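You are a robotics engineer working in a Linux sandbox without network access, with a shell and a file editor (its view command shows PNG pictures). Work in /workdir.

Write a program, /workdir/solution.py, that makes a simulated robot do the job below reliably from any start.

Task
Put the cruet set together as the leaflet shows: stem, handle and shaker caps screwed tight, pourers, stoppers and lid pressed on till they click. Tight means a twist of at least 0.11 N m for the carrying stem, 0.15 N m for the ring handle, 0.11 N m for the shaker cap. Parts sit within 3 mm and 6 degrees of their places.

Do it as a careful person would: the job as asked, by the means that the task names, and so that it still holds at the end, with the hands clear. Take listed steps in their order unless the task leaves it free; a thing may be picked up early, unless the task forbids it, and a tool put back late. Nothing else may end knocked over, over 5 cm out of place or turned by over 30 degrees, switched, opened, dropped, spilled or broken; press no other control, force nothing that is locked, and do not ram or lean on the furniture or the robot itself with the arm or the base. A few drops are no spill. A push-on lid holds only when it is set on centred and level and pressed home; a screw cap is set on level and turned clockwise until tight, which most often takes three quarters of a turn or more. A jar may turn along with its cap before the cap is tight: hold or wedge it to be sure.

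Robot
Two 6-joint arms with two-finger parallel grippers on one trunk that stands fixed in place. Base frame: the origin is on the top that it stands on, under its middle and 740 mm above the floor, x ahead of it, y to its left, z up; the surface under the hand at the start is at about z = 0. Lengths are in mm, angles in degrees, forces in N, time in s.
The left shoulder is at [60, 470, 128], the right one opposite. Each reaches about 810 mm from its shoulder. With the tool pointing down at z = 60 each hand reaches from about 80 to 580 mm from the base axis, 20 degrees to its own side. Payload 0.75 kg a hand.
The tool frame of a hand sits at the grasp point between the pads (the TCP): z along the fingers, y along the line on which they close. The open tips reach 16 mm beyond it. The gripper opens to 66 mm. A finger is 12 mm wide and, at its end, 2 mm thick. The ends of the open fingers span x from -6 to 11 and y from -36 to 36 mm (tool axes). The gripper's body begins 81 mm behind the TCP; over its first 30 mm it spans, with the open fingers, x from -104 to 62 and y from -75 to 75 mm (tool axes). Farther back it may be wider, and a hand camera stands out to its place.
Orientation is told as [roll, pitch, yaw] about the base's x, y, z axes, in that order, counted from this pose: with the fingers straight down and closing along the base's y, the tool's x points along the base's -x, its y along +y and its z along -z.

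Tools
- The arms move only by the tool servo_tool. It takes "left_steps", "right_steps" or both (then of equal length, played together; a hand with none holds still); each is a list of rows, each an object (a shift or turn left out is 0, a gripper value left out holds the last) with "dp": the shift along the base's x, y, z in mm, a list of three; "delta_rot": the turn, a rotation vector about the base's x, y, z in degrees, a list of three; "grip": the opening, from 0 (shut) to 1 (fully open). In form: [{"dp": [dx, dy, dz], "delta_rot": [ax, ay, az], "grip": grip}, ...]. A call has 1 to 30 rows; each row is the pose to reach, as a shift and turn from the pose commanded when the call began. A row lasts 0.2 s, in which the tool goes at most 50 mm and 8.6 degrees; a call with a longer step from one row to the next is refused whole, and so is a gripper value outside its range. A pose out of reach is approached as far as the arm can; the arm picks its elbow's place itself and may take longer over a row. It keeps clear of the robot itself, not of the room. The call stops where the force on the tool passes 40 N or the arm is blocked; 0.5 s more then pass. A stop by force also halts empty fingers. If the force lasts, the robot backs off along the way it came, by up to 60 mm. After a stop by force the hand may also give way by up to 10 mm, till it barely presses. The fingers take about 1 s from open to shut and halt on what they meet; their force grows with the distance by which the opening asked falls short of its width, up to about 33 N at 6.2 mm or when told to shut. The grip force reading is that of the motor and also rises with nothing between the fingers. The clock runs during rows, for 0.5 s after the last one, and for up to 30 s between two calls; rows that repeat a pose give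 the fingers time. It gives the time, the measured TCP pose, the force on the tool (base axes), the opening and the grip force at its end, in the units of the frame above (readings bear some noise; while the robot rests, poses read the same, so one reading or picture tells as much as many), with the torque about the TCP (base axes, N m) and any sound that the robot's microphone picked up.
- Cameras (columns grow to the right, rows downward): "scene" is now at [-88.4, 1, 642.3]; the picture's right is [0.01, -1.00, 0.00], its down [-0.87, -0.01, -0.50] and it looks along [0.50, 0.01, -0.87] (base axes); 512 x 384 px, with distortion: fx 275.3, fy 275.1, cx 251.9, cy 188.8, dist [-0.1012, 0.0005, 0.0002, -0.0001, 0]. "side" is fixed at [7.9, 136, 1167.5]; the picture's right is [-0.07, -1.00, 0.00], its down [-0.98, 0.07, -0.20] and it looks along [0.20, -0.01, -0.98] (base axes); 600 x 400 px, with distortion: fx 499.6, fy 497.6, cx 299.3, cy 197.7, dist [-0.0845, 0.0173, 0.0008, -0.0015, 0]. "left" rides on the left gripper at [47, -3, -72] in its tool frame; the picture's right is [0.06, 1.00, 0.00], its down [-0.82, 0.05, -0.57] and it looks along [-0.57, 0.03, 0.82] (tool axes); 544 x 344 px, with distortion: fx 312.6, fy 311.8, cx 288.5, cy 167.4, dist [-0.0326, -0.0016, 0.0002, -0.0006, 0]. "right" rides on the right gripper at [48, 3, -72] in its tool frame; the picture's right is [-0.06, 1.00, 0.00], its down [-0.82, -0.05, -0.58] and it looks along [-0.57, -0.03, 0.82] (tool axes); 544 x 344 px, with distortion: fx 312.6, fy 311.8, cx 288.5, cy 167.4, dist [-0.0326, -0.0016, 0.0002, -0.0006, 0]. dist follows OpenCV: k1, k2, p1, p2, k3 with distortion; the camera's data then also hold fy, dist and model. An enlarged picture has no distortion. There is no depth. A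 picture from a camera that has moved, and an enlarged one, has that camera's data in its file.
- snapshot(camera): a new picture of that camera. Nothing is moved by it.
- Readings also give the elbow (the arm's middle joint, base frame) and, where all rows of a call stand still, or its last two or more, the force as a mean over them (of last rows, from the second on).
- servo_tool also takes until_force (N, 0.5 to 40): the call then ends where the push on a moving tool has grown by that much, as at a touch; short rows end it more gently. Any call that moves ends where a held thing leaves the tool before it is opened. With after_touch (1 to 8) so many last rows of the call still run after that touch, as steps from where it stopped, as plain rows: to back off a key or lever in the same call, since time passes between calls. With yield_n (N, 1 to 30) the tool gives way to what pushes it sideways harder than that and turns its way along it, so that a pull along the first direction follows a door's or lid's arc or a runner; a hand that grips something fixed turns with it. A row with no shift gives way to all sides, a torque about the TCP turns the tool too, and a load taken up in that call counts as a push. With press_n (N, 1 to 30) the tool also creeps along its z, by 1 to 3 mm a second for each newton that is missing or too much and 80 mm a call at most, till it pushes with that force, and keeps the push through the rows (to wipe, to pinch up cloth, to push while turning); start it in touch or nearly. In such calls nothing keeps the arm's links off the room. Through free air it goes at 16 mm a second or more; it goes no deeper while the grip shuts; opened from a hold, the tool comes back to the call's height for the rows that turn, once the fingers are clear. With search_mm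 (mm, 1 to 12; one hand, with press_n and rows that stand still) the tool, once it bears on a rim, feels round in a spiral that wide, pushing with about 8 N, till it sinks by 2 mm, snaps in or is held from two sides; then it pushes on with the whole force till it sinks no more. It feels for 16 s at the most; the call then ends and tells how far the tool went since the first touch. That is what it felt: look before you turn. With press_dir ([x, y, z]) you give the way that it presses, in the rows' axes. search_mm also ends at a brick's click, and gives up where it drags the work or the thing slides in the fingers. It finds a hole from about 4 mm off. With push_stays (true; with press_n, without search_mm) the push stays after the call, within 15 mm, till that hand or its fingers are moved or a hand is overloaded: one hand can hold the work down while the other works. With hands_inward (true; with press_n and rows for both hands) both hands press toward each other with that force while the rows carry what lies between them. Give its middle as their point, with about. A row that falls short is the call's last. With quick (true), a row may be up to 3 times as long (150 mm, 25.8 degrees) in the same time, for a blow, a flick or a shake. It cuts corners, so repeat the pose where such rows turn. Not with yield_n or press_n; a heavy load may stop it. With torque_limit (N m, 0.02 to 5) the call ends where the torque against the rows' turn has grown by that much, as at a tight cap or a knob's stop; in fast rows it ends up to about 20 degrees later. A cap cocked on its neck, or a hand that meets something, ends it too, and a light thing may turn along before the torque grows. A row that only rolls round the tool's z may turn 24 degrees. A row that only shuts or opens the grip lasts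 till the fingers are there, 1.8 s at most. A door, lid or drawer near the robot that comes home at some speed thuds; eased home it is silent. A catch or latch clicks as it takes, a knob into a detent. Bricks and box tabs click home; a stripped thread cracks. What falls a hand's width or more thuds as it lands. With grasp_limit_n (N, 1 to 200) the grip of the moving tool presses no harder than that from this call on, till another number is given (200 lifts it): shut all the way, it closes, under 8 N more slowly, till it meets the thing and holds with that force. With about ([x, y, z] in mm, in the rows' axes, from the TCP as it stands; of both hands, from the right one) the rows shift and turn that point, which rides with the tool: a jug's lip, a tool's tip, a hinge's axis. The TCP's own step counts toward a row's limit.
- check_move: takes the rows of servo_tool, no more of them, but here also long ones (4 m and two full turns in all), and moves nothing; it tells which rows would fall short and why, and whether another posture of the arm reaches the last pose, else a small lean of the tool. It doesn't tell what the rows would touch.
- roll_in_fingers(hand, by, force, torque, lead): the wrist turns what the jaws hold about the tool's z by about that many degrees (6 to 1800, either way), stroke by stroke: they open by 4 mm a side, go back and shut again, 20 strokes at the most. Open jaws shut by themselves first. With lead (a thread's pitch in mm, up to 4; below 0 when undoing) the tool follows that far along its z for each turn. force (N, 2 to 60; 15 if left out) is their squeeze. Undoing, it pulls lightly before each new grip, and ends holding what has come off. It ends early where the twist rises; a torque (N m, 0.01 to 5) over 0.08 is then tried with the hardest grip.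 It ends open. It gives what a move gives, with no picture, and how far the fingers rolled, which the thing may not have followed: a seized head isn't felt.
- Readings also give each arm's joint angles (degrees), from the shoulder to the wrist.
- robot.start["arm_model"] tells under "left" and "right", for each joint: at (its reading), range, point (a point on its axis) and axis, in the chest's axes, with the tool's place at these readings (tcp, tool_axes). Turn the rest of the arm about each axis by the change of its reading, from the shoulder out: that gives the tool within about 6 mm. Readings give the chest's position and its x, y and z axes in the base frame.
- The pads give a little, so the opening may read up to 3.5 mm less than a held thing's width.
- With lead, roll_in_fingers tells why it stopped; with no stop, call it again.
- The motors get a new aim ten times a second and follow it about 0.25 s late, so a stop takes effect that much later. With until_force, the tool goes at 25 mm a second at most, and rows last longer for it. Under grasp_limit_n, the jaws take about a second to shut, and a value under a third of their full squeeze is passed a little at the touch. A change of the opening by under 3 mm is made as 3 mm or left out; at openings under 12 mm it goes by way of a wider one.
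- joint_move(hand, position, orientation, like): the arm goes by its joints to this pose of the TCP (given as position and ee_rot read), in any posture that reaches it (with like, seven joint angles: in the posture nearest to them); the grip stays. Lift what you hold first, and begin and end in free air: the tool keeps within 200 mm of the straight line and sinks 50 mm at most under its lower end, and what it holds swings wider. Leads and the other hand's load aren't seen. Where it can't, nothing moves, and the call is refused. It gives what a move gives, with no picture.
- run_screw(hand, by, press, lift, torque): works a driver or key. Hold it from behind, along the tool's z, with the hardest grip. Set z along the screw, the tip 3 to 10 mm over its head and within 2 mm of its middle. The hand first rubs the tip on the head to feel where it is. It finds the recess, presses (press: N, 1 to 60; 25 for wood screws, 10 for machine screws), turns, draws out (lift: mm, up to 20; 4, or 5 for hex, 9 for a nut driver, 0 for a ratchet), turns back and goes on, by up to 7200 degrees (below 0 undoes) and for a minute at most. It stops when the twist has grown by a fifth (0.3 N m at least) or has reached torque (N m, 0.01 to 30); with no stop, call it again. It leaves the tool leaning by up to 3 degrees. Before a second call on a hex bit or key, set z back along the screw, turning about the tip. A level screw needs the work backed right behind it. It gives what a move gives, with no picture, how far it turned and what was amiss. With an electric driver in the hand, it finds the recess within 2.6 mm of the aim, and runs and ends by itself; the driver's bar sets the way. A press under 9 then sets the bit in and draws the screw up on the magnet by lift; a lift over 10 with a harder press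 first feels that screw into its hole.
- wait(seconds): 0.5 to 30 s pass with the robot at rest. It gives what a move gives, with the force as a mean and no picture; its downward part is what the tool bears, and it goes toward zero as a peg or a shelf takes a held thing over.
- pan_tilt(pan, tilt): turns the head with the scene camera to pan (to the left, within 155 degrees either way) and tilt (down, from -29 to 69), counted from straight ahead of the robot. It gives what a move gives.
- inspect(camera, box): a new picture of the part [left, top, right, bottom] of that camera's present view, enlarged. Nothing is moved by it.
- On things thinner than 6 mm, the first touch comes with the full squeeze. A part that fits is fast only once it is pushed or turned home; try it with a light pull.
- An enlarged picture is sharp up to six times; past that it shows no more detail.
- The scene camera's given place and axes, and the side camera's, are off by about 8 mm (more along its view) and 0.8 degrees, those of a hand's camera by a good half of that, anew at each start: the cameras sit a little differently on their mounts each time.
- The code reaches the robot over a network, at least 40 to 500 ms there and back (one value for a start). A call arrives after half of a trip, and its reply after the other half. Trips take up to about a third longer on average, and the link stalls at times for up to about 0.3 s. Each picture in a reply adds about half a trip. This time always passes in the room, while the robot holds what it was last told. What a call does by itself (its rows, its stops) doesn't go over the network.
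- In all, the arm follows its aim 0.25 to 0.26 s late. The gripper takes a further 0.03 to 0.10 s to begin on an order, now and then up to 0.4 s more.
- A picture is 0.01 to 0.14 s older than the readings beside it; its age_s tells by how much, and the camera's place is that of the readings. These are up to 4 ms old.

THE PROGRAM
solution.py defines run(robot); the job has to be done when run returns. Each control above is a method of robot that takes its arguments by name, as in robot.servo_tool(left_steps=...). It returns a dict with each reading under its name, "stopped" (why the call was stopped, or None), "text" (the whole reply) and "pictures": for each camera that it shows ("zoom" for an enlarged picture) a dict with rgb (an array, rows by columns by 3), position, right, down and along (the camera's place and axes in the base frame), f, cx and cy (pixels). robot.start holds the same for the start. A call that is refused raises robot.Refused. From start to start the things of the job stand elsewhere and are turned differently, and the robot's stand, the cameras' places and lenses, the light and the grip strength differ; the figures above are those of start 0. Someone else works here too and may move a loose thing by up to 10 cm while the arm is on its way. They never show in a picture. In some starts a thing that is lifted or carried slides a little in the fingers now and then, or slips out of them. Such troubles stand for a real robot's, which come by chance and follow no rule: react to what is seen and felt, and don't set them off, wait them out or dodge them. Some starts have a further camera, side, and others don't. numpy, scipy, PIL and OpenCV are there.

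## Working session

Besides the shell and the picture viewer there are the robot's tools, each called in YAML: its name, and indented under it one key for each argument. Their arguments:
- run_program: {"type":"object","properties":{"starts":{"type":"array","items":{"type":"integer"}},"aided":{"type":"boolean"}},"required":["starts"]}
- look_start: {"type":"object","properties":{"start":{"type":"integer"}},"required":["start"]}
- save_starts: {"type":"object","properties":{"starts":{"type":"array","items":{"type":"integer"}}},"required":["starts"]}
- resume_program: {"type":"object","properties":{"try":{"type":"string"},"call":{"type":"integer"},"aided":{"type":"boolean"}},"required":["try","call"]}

Start 0 reads:
t: 0.0
left_position: [318.9, 331.8, 275.5]
left_ee_rot: [0.4, 0.7, 0.1]
left_contact_force: [0.4, -0.3, -0.1]
left_torque: [-0.04, 0.03, -0.01]
left_width: 66.0
left_grip_force: 0.0
left_joint angles: [28.1, -11.3, 0.0, 93.4, 0.0, 98.8, 28.1]
left_elbow: [58.8, 469.9, 434.0]
right_position: [401.5, -592.6, 212.4]
right_ee_rot: [0.4, 1.6, -0.3]
right_contact_force: [0.4, -0.2, -1.4]
right_torque: [-0.02, 0.0, 0.0]
right_width: 66.0
right_grip_force: 0.1
right_joint angles: [-19.7, 1.8, 0.0, 90.9, -0.1, 89.0, -19.5]
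right_elbow: [125.0, -493.1, 426.1]
chest position: [-0.1, -0.0, 128.1]
chest axes: [[1.0, 0.0004, 0.0], [-0.0004, 1.0, 0.0], [0.0, 0.0, 1.0]]
head pan, tilt: [0.8, 60.2]
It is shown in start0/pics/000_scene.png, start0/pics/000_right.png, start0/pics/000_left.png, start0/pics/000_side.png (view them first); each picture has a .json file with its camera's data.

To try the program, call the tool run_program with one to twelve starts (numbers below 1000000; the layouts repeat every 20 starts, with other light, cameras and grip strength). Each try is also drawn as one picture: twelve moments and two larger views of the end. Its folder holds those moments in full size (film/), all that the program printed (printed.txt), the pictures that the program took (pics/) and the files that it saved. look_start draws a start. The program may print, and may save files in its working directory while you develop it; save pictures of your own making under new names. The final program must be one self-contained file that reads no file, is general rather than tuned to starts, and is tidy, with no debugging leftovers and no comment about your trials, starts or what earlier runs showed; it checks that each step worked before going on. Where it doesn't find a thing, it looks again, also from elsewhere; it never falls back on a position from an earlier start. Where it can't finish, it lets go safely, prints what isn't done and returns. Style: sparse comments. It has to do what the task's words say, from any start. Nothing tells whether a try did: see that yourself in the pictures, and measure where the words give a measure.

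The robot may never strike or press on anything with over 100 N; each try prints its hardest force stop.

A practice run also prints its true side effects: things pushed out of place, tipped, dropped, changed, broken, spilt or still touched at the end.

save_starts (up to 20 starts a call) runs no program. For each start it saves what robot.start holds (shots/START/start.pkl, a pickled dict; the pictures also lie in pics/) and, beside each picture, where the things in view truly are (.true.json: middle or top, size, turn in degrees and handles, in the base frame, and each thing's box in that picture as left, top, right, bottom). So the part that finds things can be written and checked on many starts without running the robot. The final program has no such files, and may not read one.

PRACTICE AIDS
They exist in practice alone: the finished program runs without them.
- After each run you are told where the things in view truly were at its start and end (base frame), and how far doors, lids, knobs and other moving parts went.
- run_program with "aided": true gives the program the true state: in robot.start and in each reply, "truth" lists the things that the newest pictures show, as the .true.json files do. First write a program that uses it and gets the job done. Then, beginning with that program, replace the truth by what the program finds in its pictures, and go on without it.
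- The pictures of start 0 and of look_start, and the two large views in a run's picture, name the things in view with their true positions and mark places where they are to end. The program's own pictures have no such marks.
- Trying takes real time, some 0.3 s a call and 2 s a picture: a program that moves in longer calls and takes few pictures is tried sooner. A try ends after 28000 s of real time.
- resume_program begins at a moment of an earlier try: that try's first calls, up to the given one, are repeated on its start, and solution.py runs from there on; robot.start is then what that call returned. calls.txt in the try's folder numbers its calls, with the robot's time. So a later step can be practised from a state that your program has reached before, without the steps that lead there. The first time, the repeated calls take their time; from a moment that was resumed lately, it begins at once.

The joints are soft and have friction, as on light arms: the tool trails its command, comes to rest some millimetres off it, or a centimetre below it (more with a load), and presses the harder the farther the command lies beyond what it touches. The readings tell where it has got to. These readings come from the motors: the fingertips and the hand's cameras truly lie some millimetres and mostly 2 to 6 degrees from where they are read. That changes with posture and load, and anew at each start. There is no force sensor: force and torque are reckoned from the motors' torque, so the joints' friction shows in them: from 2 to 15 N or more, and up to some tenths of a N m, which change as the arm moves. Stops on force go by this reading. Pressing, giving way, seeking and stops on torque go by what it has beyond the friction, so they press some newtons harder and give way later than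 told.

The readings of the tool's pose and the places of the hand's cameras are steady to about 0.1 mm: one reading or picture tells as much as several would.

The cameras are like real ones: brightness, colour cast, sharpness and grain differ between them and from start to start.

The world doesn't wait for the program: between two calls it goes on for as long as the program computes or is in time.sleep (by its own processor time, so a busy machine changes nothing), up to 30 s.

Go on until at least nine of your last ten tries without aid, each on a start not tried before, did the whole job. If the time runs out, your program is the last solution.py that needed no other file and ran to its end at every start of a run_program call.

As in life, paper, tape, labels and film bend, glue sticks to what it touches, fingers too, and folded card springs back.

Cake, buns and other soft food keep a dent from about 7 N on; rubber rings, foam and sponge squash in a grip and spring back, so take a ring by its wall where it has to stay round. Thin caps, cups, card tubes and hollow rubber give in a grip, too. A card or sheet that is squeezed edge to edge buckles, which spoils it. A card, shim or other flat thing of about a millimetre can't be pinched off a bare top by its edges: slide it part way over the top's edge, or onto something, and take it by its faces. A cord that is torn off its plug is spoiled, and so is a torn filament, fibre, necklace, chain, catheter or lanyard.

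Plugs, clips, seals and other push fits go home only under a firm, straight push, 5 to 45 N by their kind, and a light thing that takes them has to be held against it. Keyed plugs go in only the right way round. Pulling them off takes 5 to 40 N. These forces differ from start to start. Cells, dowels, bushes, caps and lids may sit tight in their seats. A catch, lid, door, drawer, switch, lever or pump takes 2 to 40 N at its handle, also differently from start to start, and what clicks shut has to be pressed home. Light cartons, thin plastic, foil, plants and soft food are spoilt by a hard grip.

```bash
cd /workdir; ls -laR . | head -50; cat start0/pics/*.json; nproc; free -g; python3 -c "import cv2, numpy, scipy; print(cv2.__version__, numpy.__version__, scipy.__version__)"
```

```text
.:
total 16
drwxr-xr-x  4 agent agent 4096 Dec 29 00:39 .
drwxr-xr-x 22 root  root  4096 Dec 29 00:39 ..
drwxr-xr-x  2 agent agent 4096 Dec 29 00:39 pics
drwxr-xr-x  3 agent agent 4096 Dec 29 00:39 start0

./pics:
total 8
drwxr-xr-x 2 agent agent 4096 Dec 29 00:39 .
drwxr-xr-x 4 agent agent 4096 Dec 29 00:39 ..

./start0:
total 12
drwxr-xr-x 3 agent agent 4096 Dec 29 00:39 .
drwxr-xr-x 4 agent agent 4096 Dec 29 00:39 ..
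drwxr-xr-x 2 agent agent 4096 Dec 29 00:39 pics

./start0/pics:
total 1180
drwxr-xr-x 2 agent agent   4096 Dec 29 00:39 .
drwxr-xr-x 3 agent agent   4096 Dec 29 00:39 ..
-rw-r--r-- 1 agent agent    274 Jan  1  1970 000_left.json
-rw-r--r-- 1 agent agent 288671 Jan  1  1970 000_left.png
-rw-r--r-- 1 agent agent    275 Jan  1  1970 000_right.json
-rw-r--r-- 1 agent agent 186181 Jan  1  1970 000_right.png
-rw-r--r-- 1 agent agent    271 Jan  1  1970 000_scene.json
-rw-r--r-- 1 agent agent 335648 Jan  1  1970 000_scene.png
-rw-r--r-- 1 agent agent    273 Jan  1  1970 000_side.json
-rw-r--r-- 1 agent agent 367566 Jan  1  1970 000_side.png
{"position": [271.8, 328.7, 347.5], "right": [-0.0625, 0.998, 0.0071], "down": [0.8244, 0.0476, 0.5641], "along": [0.5626, 0.0412, -0.8257], "f": 312.6, "cx": 288.5, "cy": 167.4, "fy": 311.8, "dist": [-0.0326, -0.0016, 0.0002, -0.0006, 0], "model": "radial", "age_s": 0.029}{"position": [356.3, -590.6, 286.4], "right": [0.0637, 0.998, 0.005], "down": [0.8323, -0.0559, 0.5514], "along": [0.5506, -0.0309, -0.8342], "f": 312.6, "cx": 288.5, "cy": 167.4, "fy": 311.8, "dist": [-0.0326, -0.0016, 0.0002, -0.0006, 0], "model": "radial", "age_s": 0.038}{"position": [-88.4, 1.0, 642.3], "right": [0.0143, -0.9999, 0.0], "down": [-0.8676, -0.0124, -0.4971], "along": [0.497, 0.0071, -0.8677], "f": 275.3, "cx": 251.9, "cy": 188.8, "fy": 275.1, "dist": [-0.1012, 0.0005, 0.0002, -0.0001, 0], "model": "radial", "age_s": 0.036}{"position": [7.9, 136.0, 1167.5], "right": [-0.072, -0.9974, 0.0], "down": [-0.9772, 0.0706, -0.2004], "along": [0.1999, -0.0144, -0.9797], "f": 499.6, "cx": 299.3, "cy": 197.7, "fy": 497.6, "dist": [-0.0845, 0.0173, 0.0008, -0.0015, 0], "model": "radial", "age_s": 0.031}2
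               total        used        free      shared  buff/cache   available
Mem:               3           0           3           0           0           3
Swap:              0           0           0
4.12.0 2.3.5 1.16.1
```

View /workdir/start0/pics/000_scene.png

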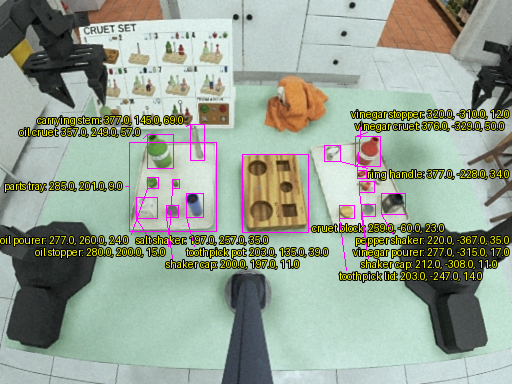

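View /workdir/start0/pics/000_side.png

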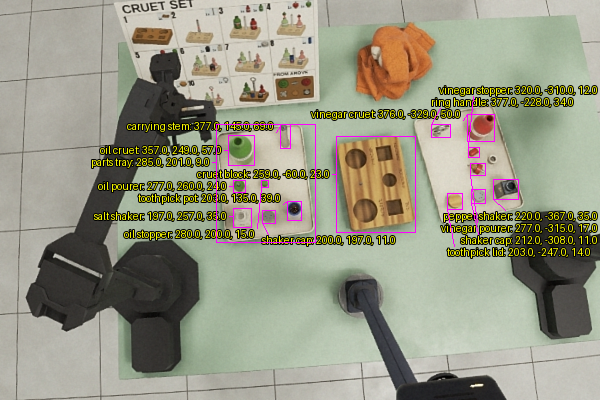

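View /workdir/start0/pics/000_left.png

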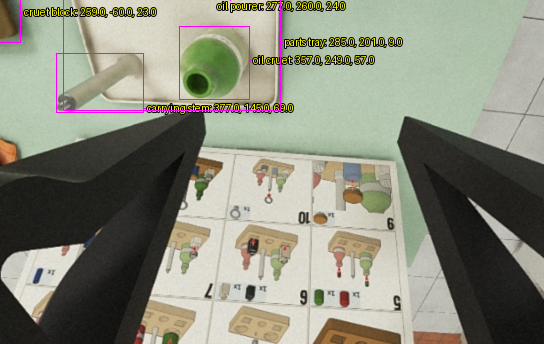

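View /workdir/start0/pics/000_right.png

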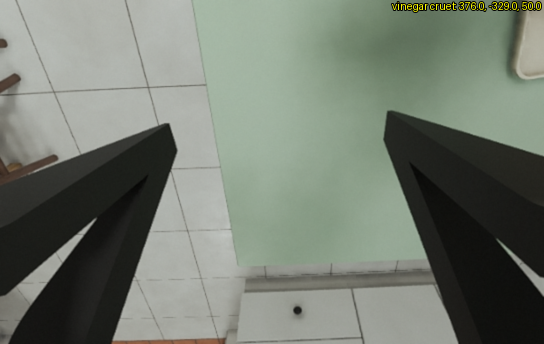

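save_starts:
  starts: [0,1,2,3,4,5,6,7,8,9,10,11,12,13,14,15,16,17,18,19]

```text
shots/0: start.pkl, pics/000_scene.true.json, pics/000_right.true.json, pics/000_left.true.json, pics/000_side.true.json
shots/1: start.pkl, pics/000_scene.true.json, pics/000_right.true.json, pics/000_left.true.json, pics/000_side.true.json
shots/2: start.pkl, pics/000_scene.true.json, pics/000_right.true.json, pics/000_left.true.json, pics/000_side.true.json
shots/3: start.pkl, pics/000_scene.true.json, pics/000_right.true.json, pics/000_left.true.json, pics/000_side.true.json
shots/4: start.pkl, pics/000_scene.true.json, pics/000_right.true.json, pics/000_left.true.json, pics/000_side.true.json
shots/5: start.pkl, pics/000_scene.true.json, pics/000_right.true.json, pics/000_left.true.json, pics/000_side.true.json
shots/6: start.pkl, pics/000_scene.true.json, pics/000_right.true.json, pics/000_left.true.json, pics/000_side.true.json
shots/7: start.pkl, pics/000_scene.true.json, pics/000_right.true.json, pics/000_left.true.json, pics/000_side.true.json
shots/8: start.pkl, pics/000_scene.true.json, pics/000_right.true.json, pics/000_left.true.json, pics/000_side.true.json
shots/9: start.pkl, pics/000_scene.true.json, pics/000_right.true.json, pics/000_left.true.json, pics/000_side.true.json
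shots/10: start.pkl, pics/000_scene.true.json, pics/000_right.true.json, pics/000_left.true.json, pics/000_side.true.json
shots/11: start.pkl, pics/000_scene.true.json, pics/000_right.true.json, pics/000_left.true.json, pics/000_side.true.json
shots/12: start.pkl, pics/000_scene.true.json, pics/000_right.true.json, pics/000_left.true.json, pics/000_side.true.json
shots/13: start.pkl, pics/000_scene.true.json, pics/000_right.true.json, pics/000_left.true.json, pics/000_side.true.json
shots/14: start.pkl, pics/000_scene.true.json, pics/000_right.true.json, pics/000_left.true.json, pics/000_side.true.json
shots/15: start.pkl, pics/000_scene.true.json, pics/000_right.true.json, pics/000_left.true.json, pics/000_side.true.json
shots/16: start.pkl, pics/000_scene.true.json, pics/000_right.true.json, pics/000_left.true.json, pics/000_side.true.json
shots/17: start.pkl, pics/000_scene.true.json, pics/000_right.true.json, pics/000_left.true.json, pics/000_side.true.json
shots/18: start.pkl, pics/000_scene.true.json, pics/000_right.true.json, pics/000_left.true.json, pics/000_side.true.json
shots/19: start.pkl, pics/000_scene.true.json, pics/000_right.true.json, pics/000_left.true.json, pics/000_side.true.json
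```

```bash
cd /workdir; cat > solution.py <<'EOF'
import pickle
def run(robot):
    print(robot.start.keys())
    print(robot.start['text'])
    print(robot.start['arm_model'])
    print(dir(robot))
    for box in ([80,15,240,135],[80,15,160,75],[160,15,240,75],[80,55,160,115],[160,55,240,115],[80,75,160,135],[160,75,240,135],[120,120,230,240],[230,140,320,240],[310,120,420,240]):
        r = robot.inspect(camera='scene', box=box)
        print(r['text'])
        print({k:(v if k!='rgb' else v.shape) for k,v in r['pictures']['zoom'].items()})
EOF
```

```text
(no output)
```

run_program:
  starts: [0]
  aided: true

```text
start 0: the program ran to its end; ended at 1 s after 10 calls; force stops 0; side effects: none; picture: runs/002_start0/film.png
truly, at the start (base frame, mm): cruet block middle [259.0, -60.0, 23.0], turned 4.0 degrees; oil cruet middle [357.0, 249.0, 57.0], turned -87.0 degrees; vinegar cruet middle [376.0, -329.0, 50.0], turned -82.0 degrees; salt shaker middle [197.0, 257.0, 35.0], turned -87.0 degrees; pepper shaker middle [220.0, -367.0, 35.0], turned -82.0 degrees; toothpick pot middle [203.0, 135.0, 39.0], turned -87.0 degrees; carrying stem middle [377.0, 145.0, 69.0], turned -87.0 degrees; ring handle middle [377.0, -228.0, 34.0], turned -82.0 degrees; oil pourer middle [277.0, 260.0, 24.0], turned -87.0 degrees; oil stopper middle [280.0, 200.0, 15.0], turned -87.0 degrees; vinegar pourer middle [277.0, -315.0, 17.0], turned -122.0 degrees; vinegar stopper middle [320.0, -310.0, 12.0], turned 105.0 degrees; shaker cap middle [200.0, 197.0, 11.0], turned -87.0 degrees; shaker cap middle [212.0, -308.0, 11.0], turned -82.0 degrees; toothpick lid middle [203.0, -247.0, 14.0], turned -82.0 degrees; parts tray middle [285.0, 201.0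, 9.0], turned -87.0 degrees
truly, at the end (base frame, mm): cruet block middle [259.0, -60.0, 23.0], turned 4.0 degrees; oil cruet middle [357.0, 249.0, 57.0], turned -87.0 degrees; vinegar cruet middle [376.0, -329.0, 50.0], turned -82.0 degrees; salt shaker middle [197.0, 257.0, 35.0], turned -87.0 degrees; pepper shaker middle [220.0, -367.0, 35.0], turned -82.0 degrees; toothpick pot middle [203.0, 135.0, 39.0], turned -87.0 degrees; carrying stem middle [377.0, 145.0, 69.0], turned -87.0 degrees; ring handle middle [377.0, -228.0, 34.0], turned -82.0 degrees; oil pourer middle [277.0, 260.0, 24.0], turned -87.0 degrees; oil stopper middle [280.0, 200.0, 15.0], turned -87.0 degrees; vinegar pourer middle [277.0, -315.0, 17.0], turned -122.0 degrees; vinegar stopper middle [320.0, -310.0, 12.0], turned 105.0 degrees; shaker cap middle [200.0, 197.0, 11.0], turned -87.0 degrees; shaker cap middle [212.0, -308.0, 11.0], turned -82.0 degrees; toothpick lid middle [203.0, -247.0, 14.0], turned -82.0 degrees; parts tray middle [285.0, 201.0, 9.0], turned -87.0 degrees
71,  0.0069, -0.8677]), 'f': 1402.9, 'cx': 982.8, 'cy': 982.4, 'age_s': 0.046, 'rgb': (384, 512, 3)}
5.59 times; it has an f, cx and cy of its own
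{'position': array([-88.4,   1. , 642.3]), 'right': array([ 0.0139, -0.9999,  0.    ]), 'down': array([-0.8676, -0.0121, -0.4971]), 'along': array([ 0.4971,  0.0069, -0.8677]), 'f': 1538.7, 'cx': 562.5, 'cy': 1032.5, 'age_s': 0.043, 'rgb': (384, 512, 3)}
5.55 times; it has an f, cx and cy of its own
{'position': array([-88.4,   1. , 642.3]), 'right': array([ 0.0139, -0.9999,  0.    ]), 'down': array([-0.8676, -0.0121, -0.4971]), 'along': array([ 0.4971,  0.0069, -0.8677]), 'f': 1526.6, 'cx': 1030.0, 'cy': 801.7, 'age_s': 0.04, 'rgb': (384, 512, 3)}
5.93 times; it has an f, cx and cy of its own
{'position': array([-88.4,   1. , 642.3]), 'right': array([ 0.0139, -0.9999,  0.    ]), 'down': array([-0.8676, -0.0121, -0.4971]), 'along': array([ 0.4971,  0.0069, -0.8677]), 'f': 1631.9, 'cx': 574.6, 'cy': 824.8, 'age_s': 0.037, 'rgb': (384, 512, 3)}
5.66 times; it has an f, cx and cy of its own
{'position': array([-88.4,   1. , 642.3]), 'right': array([ 0.0139, -0.9999,  0.    ]), 'down': array([-0.8676, -0.0121, -0.4971]), 'along': array([ 0.4971,  0.0069, -0.8677]), 'f': 1559.1, 'cx': 1040.5, 'cy': 691.8, 'age_s': 0.043, 'rgb': (384, 512, 3)}
6.06 times; it has an f, cx and cy of its own
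{'position': array([-88.4,   1. , 642.3]), 'right': array([ 0.0139, -0.9999,  0.    ]), 'down': array([-0.8676, -0.0121, -0.4971]), 'along': array([ 0.4971,  0.0069, -0.8677]), 'f': 1668.5, 'cx': 579.4, 'cy': 711.7, 'age_s': 0.04, 'rgb': (384, 512, 3)}
3.10 times; it has an f, cx and cy of its own
{'position': array([-88.4,   1. , 642.3]), 'right': array([ 0.0139, -0.9999,  0.    ]), 'down': array([-0.8676, -0.0121, -0.4971]), 'along': array([ 0.4971,  0.0069, -0.8677]), 'f': 854.1, 'cx': 501.0, 'cy': 220.5, 'age_s': 0.037, 'rgb': (384, 512, 3)}
3.80 times; it has an f, cx and cy of its own
{'position': array([-88.4,   1. , 642.3]), 'right': array([ 0.0139, -0.9999,  0.    ]), 'down': array([-0.8676, -0.0121, -0.4971]), 'along': array([ 0.4971,  0.0069, -0.8677]), 'f': 1046.9, 'cx': 166.9, 'cy': 187.3, 'age_s': 0.043, 'rgb': (384, 512, 3)}
3.05 times; it has an f, cx and cy of its own
{'position': array([-88.4,   1. , 642.3]), 'right': array([ 0.0139, -0.9999,  0.    ]), 'down': array([-0.8676, -0.0121, -0.4971]), 'along': array([ 0.4971,  0.0069, -0.8677]), 'f': 838.6, 'cx': -102.0, 'cy': 220.5, 'age_s': 0.04, 'rgb': (384, 512, 3)}
```

```bash
cd /workdir; ls shots/0 shots/0/pics; cat shots/0/pics/000_scene.true.json; python3 -c "
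import pickle
d=pickle.load(open('shots/0/start.pkl','rb'))
for k,v in d.items():
    if k!='pictures': print(k,':',v)
"
```

```text
shots/0:
pics
start.pkl

shots/0/pics:
000_left.json
000_left.png
000_left.true.json
000_right.json
000_right.png
000_right.true.json
000_scene.json
000_scene.png
000_scene.true.json
000_side.json
000_side.png
000_side.true.json
{"time_s": 0.0, "things": [{"name": "cruet block", "centre": [259.0, -60.0, 23.0], "size": [210.0, 150.0, 46.0], "yaw": 4.0, "tilt": 0, "foot_top_z": [0.0, 46.0], "box": [242, 154, 308, 232]}, {"name": "oil cruet", "centre": [357.0, 249.0, 57.0], "size": [55.0, 55.0, 105.0], "yaw": -87.0, "tilt": 0, "foot_top_z": [4.0, 109.0], "box": [147, 134, 173, 168]}, {"name": "vinegar cruet", "centre": [376.0, -329.0, 50.0], "size": [49.0, 49.0, 92.0], "yaw": -82.0, "tilt": 0, "foot_top_z": [4.0, 96.0], "box": [355, 136, 380, 166]}, {"name": "salt shaker", "centre": [197.0, 257.0, 35.0], "size": [34.0, 34.0, 62.0], "yaw": -87.0, "tilt": 0, "foot_top_z": [4.0, 66.0], "box": [136, 197, 157, 218]}, {"name": "pepper shaker", "centre": [220.0, -367.0, 35.0], "size": [34.0, 34.0, 62.0], "yaw": -82.0, "tilt": 0, "foot_top_z": [4.0, 66.0], "box": [381, 193, 405, 214]}, {"name": "toothpick pot", "centre": [203.0, 135.0, 39.0], "size": [33.0, 33.0, 70.0], "yaw": -87.0, "tilt": 0, "foot_top_z": [4.0, 74.0], "box": [186, 193, 203, 217]}, {"name": "carrying stem", "centre": [377.0, 145.0, 69.0], "size": [22.0, 22.0, 130.0], "yaw": -87.0, "tilt": 0, "foot_top_z": [4.0, 134.0], "box": [190, 124, 204, 160]}, {"name": "ring handle", "centre": [377.0, -228.0, 34.0], "size": [46.0, 18.0, 60.0], "yaw": -82.0, "tilt": 0, "foot_top_z": [4.0, 64.0], "box": [324, 145, 340, 161]}, {"name": "oil pourer", "centre": [277.0, 260.0, 24.0], "size": [27.0,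 27.0, 37.0], "yaw": -87.0, "tilt": 0, "foot_top_z": [5.0, 42.0], "box": [147, 177, 158, 188]}, {"name": "oil stopper", "centre": [280.0, 200.0, 15.0], "size": [16.0, 16.0, 22.0], "yaw": -87.0, "tilt": 0, "foot_top_z": [4.0, 26.0], "box": [172, 179, 179, 188]}, {"name": "vinegar pourer", "centre": [277.0, -315.0, 17.0], "size": [27.0, 27.0, 37.0], "yaw": -122.0, "tilt": 92, "foot_top_z": [3.0, 31.0], "box": [359, 181, 374, 192]}, {"name": "vinegar stopper", "centre": [320.0, -310.0, 12.0], "size": [16.0, 16.0, 22.0], "yaw": 105.0, "tilt": 90, "foot_top_z": [4.0, 20.0], "box": [357, 170, 366, 178]}, {"name": "shaker cap", "centre": [200.0, 197.0, 11.0], "size": [31.0, 31.0, 14.0], "yaw": -87.0, "tilt": 0, "foot_top_z": [4.0, 19.0], "box": [166, 205, 178, 217]}, {"name": "shaker cap", "centre": [212.0, -308.0, 11.0], "size": [31.0, 31.0, 14.0], "yaw": -82.0, "tilt": 0, "foot_top_z": [4.0, 19.0], "box": [361, 204, 375, 216]}, {"name": "toothpick lid", "centre": [203.0, -247.0, 14.0], "size": [34.0, 34.0, 19.0], "yaw": -82.0, "tilt": 0, "foot_top_z": [4.0, 23.0], "box": [339, 205, 354, 218]}, {"name": "parts tray", "centre": [285.0, 201.0, 9.0], "size": [210.0, 270.0, 17.0], "yaw": -87.0, "tilt": 0, "foot_top_z": [0.0, 17.0], "box": [129, 142, 216, 231]}]}stopped : None
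text : t: 0.0
left_position: [318.9, 331.8, 275.5]
left_ee_rot: [0.4, 0.7, 0.1]
left_contact_force: [0.4, -0.3, -0.1]
left_torque: [-0.04, 0.03, -0.01]
left_width: 66.0
left_grip_force: 0.0
left_joint angles: [28.1, -11.3, 0.0, 93.4, 0.0, 98.8, 28.1]
left_elbow: [58.8, 469.9, 434.0]
right_position: [401.5, -592.6, 212.4]
right_ee_rot: [0.4, 1.6, -0.3]
right_contact_force: [0.4, -0.2, -1.4]
right_torque: [-0.02, 0.0, 0.0]
right_width: 66.0
right_grip_force: 0.1
right_joint angles: [-19.7, 1.8, 0.0, 90.9, -0.1, 89.0, -19.5]
right_elbow: [125.0, -493.1, 426.1]
chest position: [-0.1, -0.0, 128.1]
chest axes: [[1.0, 0.0004, 0.0], [-0.0004, 1.0, 0.0], [0.0, 0.0, 1.0]]
head pan, tilt: [0.8, 60.2]
t : 0.0
left_position : [318.9, 331.8, 275.5]
left_ee_rot : [0.4, 0.7, 0.1]
left_contact_force : [0.4, -0.3, -0.1]
left_torque : [-0.04, 0.03, -0.01]
left_width : 66.0
left_grip_force : 0.0
left_joint angles : [28.1, -11.3, 0.0, 93.4, 0.0, 98.8, 28.1]
left_elbow : [58.8, 469.9, 434.0]
right_position : [401.5, -592.6, 212.4]
right_ee_rot : [0.4, 1.6, -0.3]
right_contact_force : [0.4, -0.2, -1.4]
right_torque : [-0.02, 0.0, 0.0]
right_width : 66.0
right_grip_force : 0.1
right_joint angles : [-19.7, 1.8, 0.0, 90.9, -0.1, 89.0, -19.5]
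right_elbow : [125.0, -493.1, 426.1]
chest position : [-0.1, -0.0, 128.1]
chest axes : [[1.0, 0.0004, 0.0], [-0.0004, 1.0, 0.0], [0.0, 0.0, 1.0]]
head pan, tilt : [0.8, 60.2]
arm_model : {'left': {'at': [28.12, -11.31, 0.0, 93.4, 0.0, 98.79, 28.14], 'range': [[-175.0, 175.0], [-104.0, 70.0], [0.0, 0.0], [2.0, 178.0], [-175.0, 175.0], [-105.0, 126.0], [-175.0, 175.0]], 'point': [[60.0, 470.0, -48.0], [60.0, 470.0, 0.0], [60.0, 470.0, 0.0], [59.6, 470.2, 305.9], [234.3, 376.8, 333.4], [321.7, 330.1, 347.2], [320.2, 330.9, 242.5]], 'axis': [[0.0, 0.0, -1.0], [0.4714, 0.8819, 0.0], [0.0, 0.0, 0.0], [0.4714, 0.8819, 0.0], [-0.8735, 0.4669, -0.1377], [0.4714, 0.8819, 0.0], [0.0134, -0.0072, 0.9999]], 'slides': [False, False, False, False, False, False, False], 'tcp': [319.0, 331.6, 147.5], 'tool_axes': [[-0.9999, -0.0012, 0.0126], [-0.0011, 1.0, 0.0072], [-0.0126, 0.0072, -0.9999]]}, 'right': {'at': [-19.73, 1.8, 0.0, 90.87, -0.12, 89.01, -19.47], 'range': [[-175.0, 175.0], [-104.0, 70.0], [0.0, 0.0], [2.0, 178.0], [-175.0, 175.0], [-105.0, 126.0], [-175.0, 175.0]], 'point': [[60.0, -470.0, -48.0], [60.0, -470.0, 0.0], [60.0, -470.0, 0.0], [124.9, -493.3, 298.0], [312.9, -560.7, 288.7], [407.0, -594.4, 284.1], [404.0, -593.6, 179.4]], 'axis': [[0.0, 0.0, 1.0], [0.3376, 0.9413, 0.0], [0.0, 0.0, 0.0], [0.3376, 0.9413, 0.0], [0.9403, -0.3372, -0.0465], [0.3375, 0.9413, -0.0022], [-0.0282, 0.0078, -0.9996]], 'slides': [False, False, False, False, False, False, False], 'tcp': [401.4, -592.9, 84.4], 'tool_axes': [[-0.9996, 0.0051, 0.0275], [0.0053, 1.0, 0.0077], [-0.0274, 0.0078, -0.9996]]}}
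```

```bash
cd /workdir; ls runs/002_start0 runs/002_start0/*; head -c 3000 runs/002_start0/printed.txt | tail -c 1200; grep -n "Refused" runs/002_start0/printed.txt | head -3; cat runs/002_start0/calls.txt
```

```text
runs/002_start0/calls.txt
runs/002_start0/film.png
runs/002_start0/printed.txt
runs/002_start0/solution.py

runs/002_start0:
calls.txt
film
film.png
pics
printed.txt
solution.py

runs/002_start0/film:
00_0s.png
01_0s.png
02_0s.png
03_0s.png
04_0s.png
05_0s.png
06_1s.png
07_1s.png
08_1s.png
09_1s.png
10_1s.png
11_1s.png

runs/002_start0/pics:
000_left.json
000_left.png
000_right.json
000_right.png
000_scene.json
000_scene.png
000_side.json
000_side.png
001_zoom.json
001_zoom.png
002_zoom.json
002_zoom.png
003_zoom.json
003_zoom.png
004_zoom.json
004_zoom.png
005_zoom.json
005_zoom.png
006_zoom.json
006_zoom.png
007_zoom.json
007_zoom.png
008_zoom.json
008_zoom.png
009_zoom.json
009_zoom.png
010_zoom.json
010_zoom.png
ight': {'at': [-19.73, 1.8, 0.0, 90.87, -0.12, 89.01, -19.47], 'range': [[-175.0, 175.0], [-104.0, 70.0], [0.0, 0.0], [2.0, 178.0], [-175.0, 175.0], [-105.0, 126.0], [-175.0, 175.0]], 'point': [[60.0, -470.0, -48.0], [60.0, -470.0, 0.0], [60.0, -470.0, 0.0], [124.9, -493.3, 298.0], [312.9, -560.7, 288.7], [407.0, -594.4, 284.1], [404.0, -593.6, 179.4]], 'axis': [[0.0, 0.0, 1.0], [0.3376, 0.9413, 0.0], [0.0, 0.0, 0.0], [0.3376, 0.9413, 0.0], [0.9403, -0.3372, -0.0465], [0.3375, 0.9413, -0.0022], [-0.0282, 0.0078, -0.9996]], 'slides': [False, False, False, False, False, False, False], 'tcp': [401.4, -592.9, 84.4], 'tool_axes': [[-0.9996, 0.0051, 0.0275], [0.0053, 1.0, 0.0077], [-0.0274, 0.0078, -0.9996]]}}
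['Refused', '__class__', '__delattr__', '__dict__', '__dir__', '__doc__', '__eq__', '__firstlineno__', '__format__', '__ge__', '__getattr__', '__getattribute__', '__getstate__', '__gt__', '__hash__', '__init__', '__init_subclass__', '__le__', '__lt__', '__module__', '__ne__', '__new__', '__reduce__', '__reduce_ex__', '__repr__', '__setattr__', '__sizeof__', '__static_attributes__', '__str__', '__subclasshook__', '__weakref__', '_answer', '_n', 'start']
2.77 times; it has an f, cx a23:['Refused', '__class__', '__delattr__', '__dict__', '__dir__', '__doc__', '__eq__', '__firstlineno__', '__format__', '__ge__', '__getattr__', '__getattribute__', '__getstate__', '__gt__', '__hash__', '__init__', '__init_subclass__', '__le__', '__lt__', '__module__', '__ne__', '__new__', '__reduce__', '__reduce_ex__', '__repr__', '__setattr__', '__sizeof__', '__static_attributes__', '__str__', '__subclasshook__', '__weakref__', '_answer', '_n', 'start']
1 0.1 s inspect
2 0.2 s inspect
3 0.3 s inspect
4 0.5 s inspect
5 0.6 s inspect
6 0.7 s inspect
7 0.9 s inspect
8 1.0 s inspect
9 1.1 s inspect
10 1.3 s inspect
```

View /workdir/runs/002_start0/film.png

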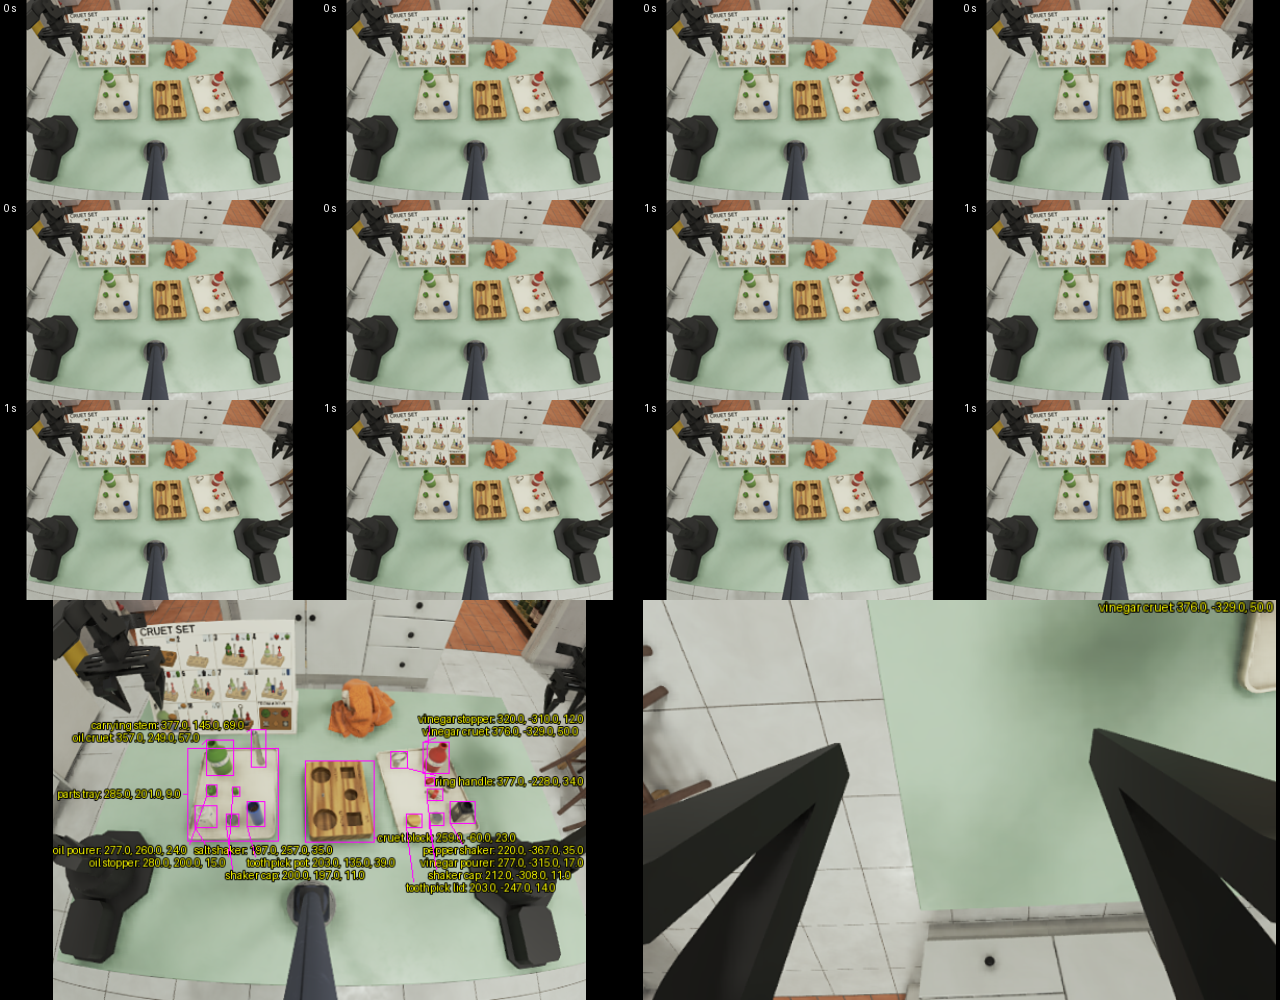

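```bash
cd /workdir; mkdir -p tmp; cat > mont.py <<'EOF'
import sys, cv2, numpy as np
def mont(files, out, cols=2, scale=1.0, label=True):
    ims=[cv2.imread(f) if isinstance(f,str) else f for f in files]
    ims=[cv2.resize(i,None,fx=scale,fy=scale,interpolation=cv2.INTER_CUBIC if scale>1 else cv2.INTER_AREA) for i in ims]
    h=max(i.shape[0] for i in ims); w=max(i.shape[1] for i in ims)
    rows=(len(ims)+cols-1)//cols
    M=np.zeros((rows*h,cols*w,3),np.uint8)
    for k,i in enumerate(ims):
        r,c=divmod(k,cols)
        i=i.copy()
        if label and isinstance(files[k],str):
            p=files[k].split('/')
            t=(p[-3][-8:]+'/' if len(p)>2 else '')+p[-1][:-4]
            cv2.putText(i,t,(2,12),cv2.FONT_HERSHEY_SIMPLEX,0.4,(0,0,0),3);cv2.putText(i,t,(2,12),cv2.FONT_HERSHEY_SIMPLEX,0.4,(0,255,255),1)
        M[r*h:r*h+i.shape[0],c*w:c*w+i.shape[1]]=i
    cv2.imwrite(out,M)
if __name__=='__main__':
    mont(sys.argv[4:],sys.argv[1],int(sys.argv[2]),float(sys.argv[3]))
EOF
P=runs/002_start0/pics; python3 mont.py tmp/a.png 2 1.4 $P/002_zoom.png $P/003_zoom.png $P/006_zoom.png $P/007_zoom.png;  python3 mont.py tmp/b.png 2 1.4 $P/001_zoom.png $P/008_zoom.png $P/009_zoom.png $P/010_zoom.png
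```

```text
(no output)
```

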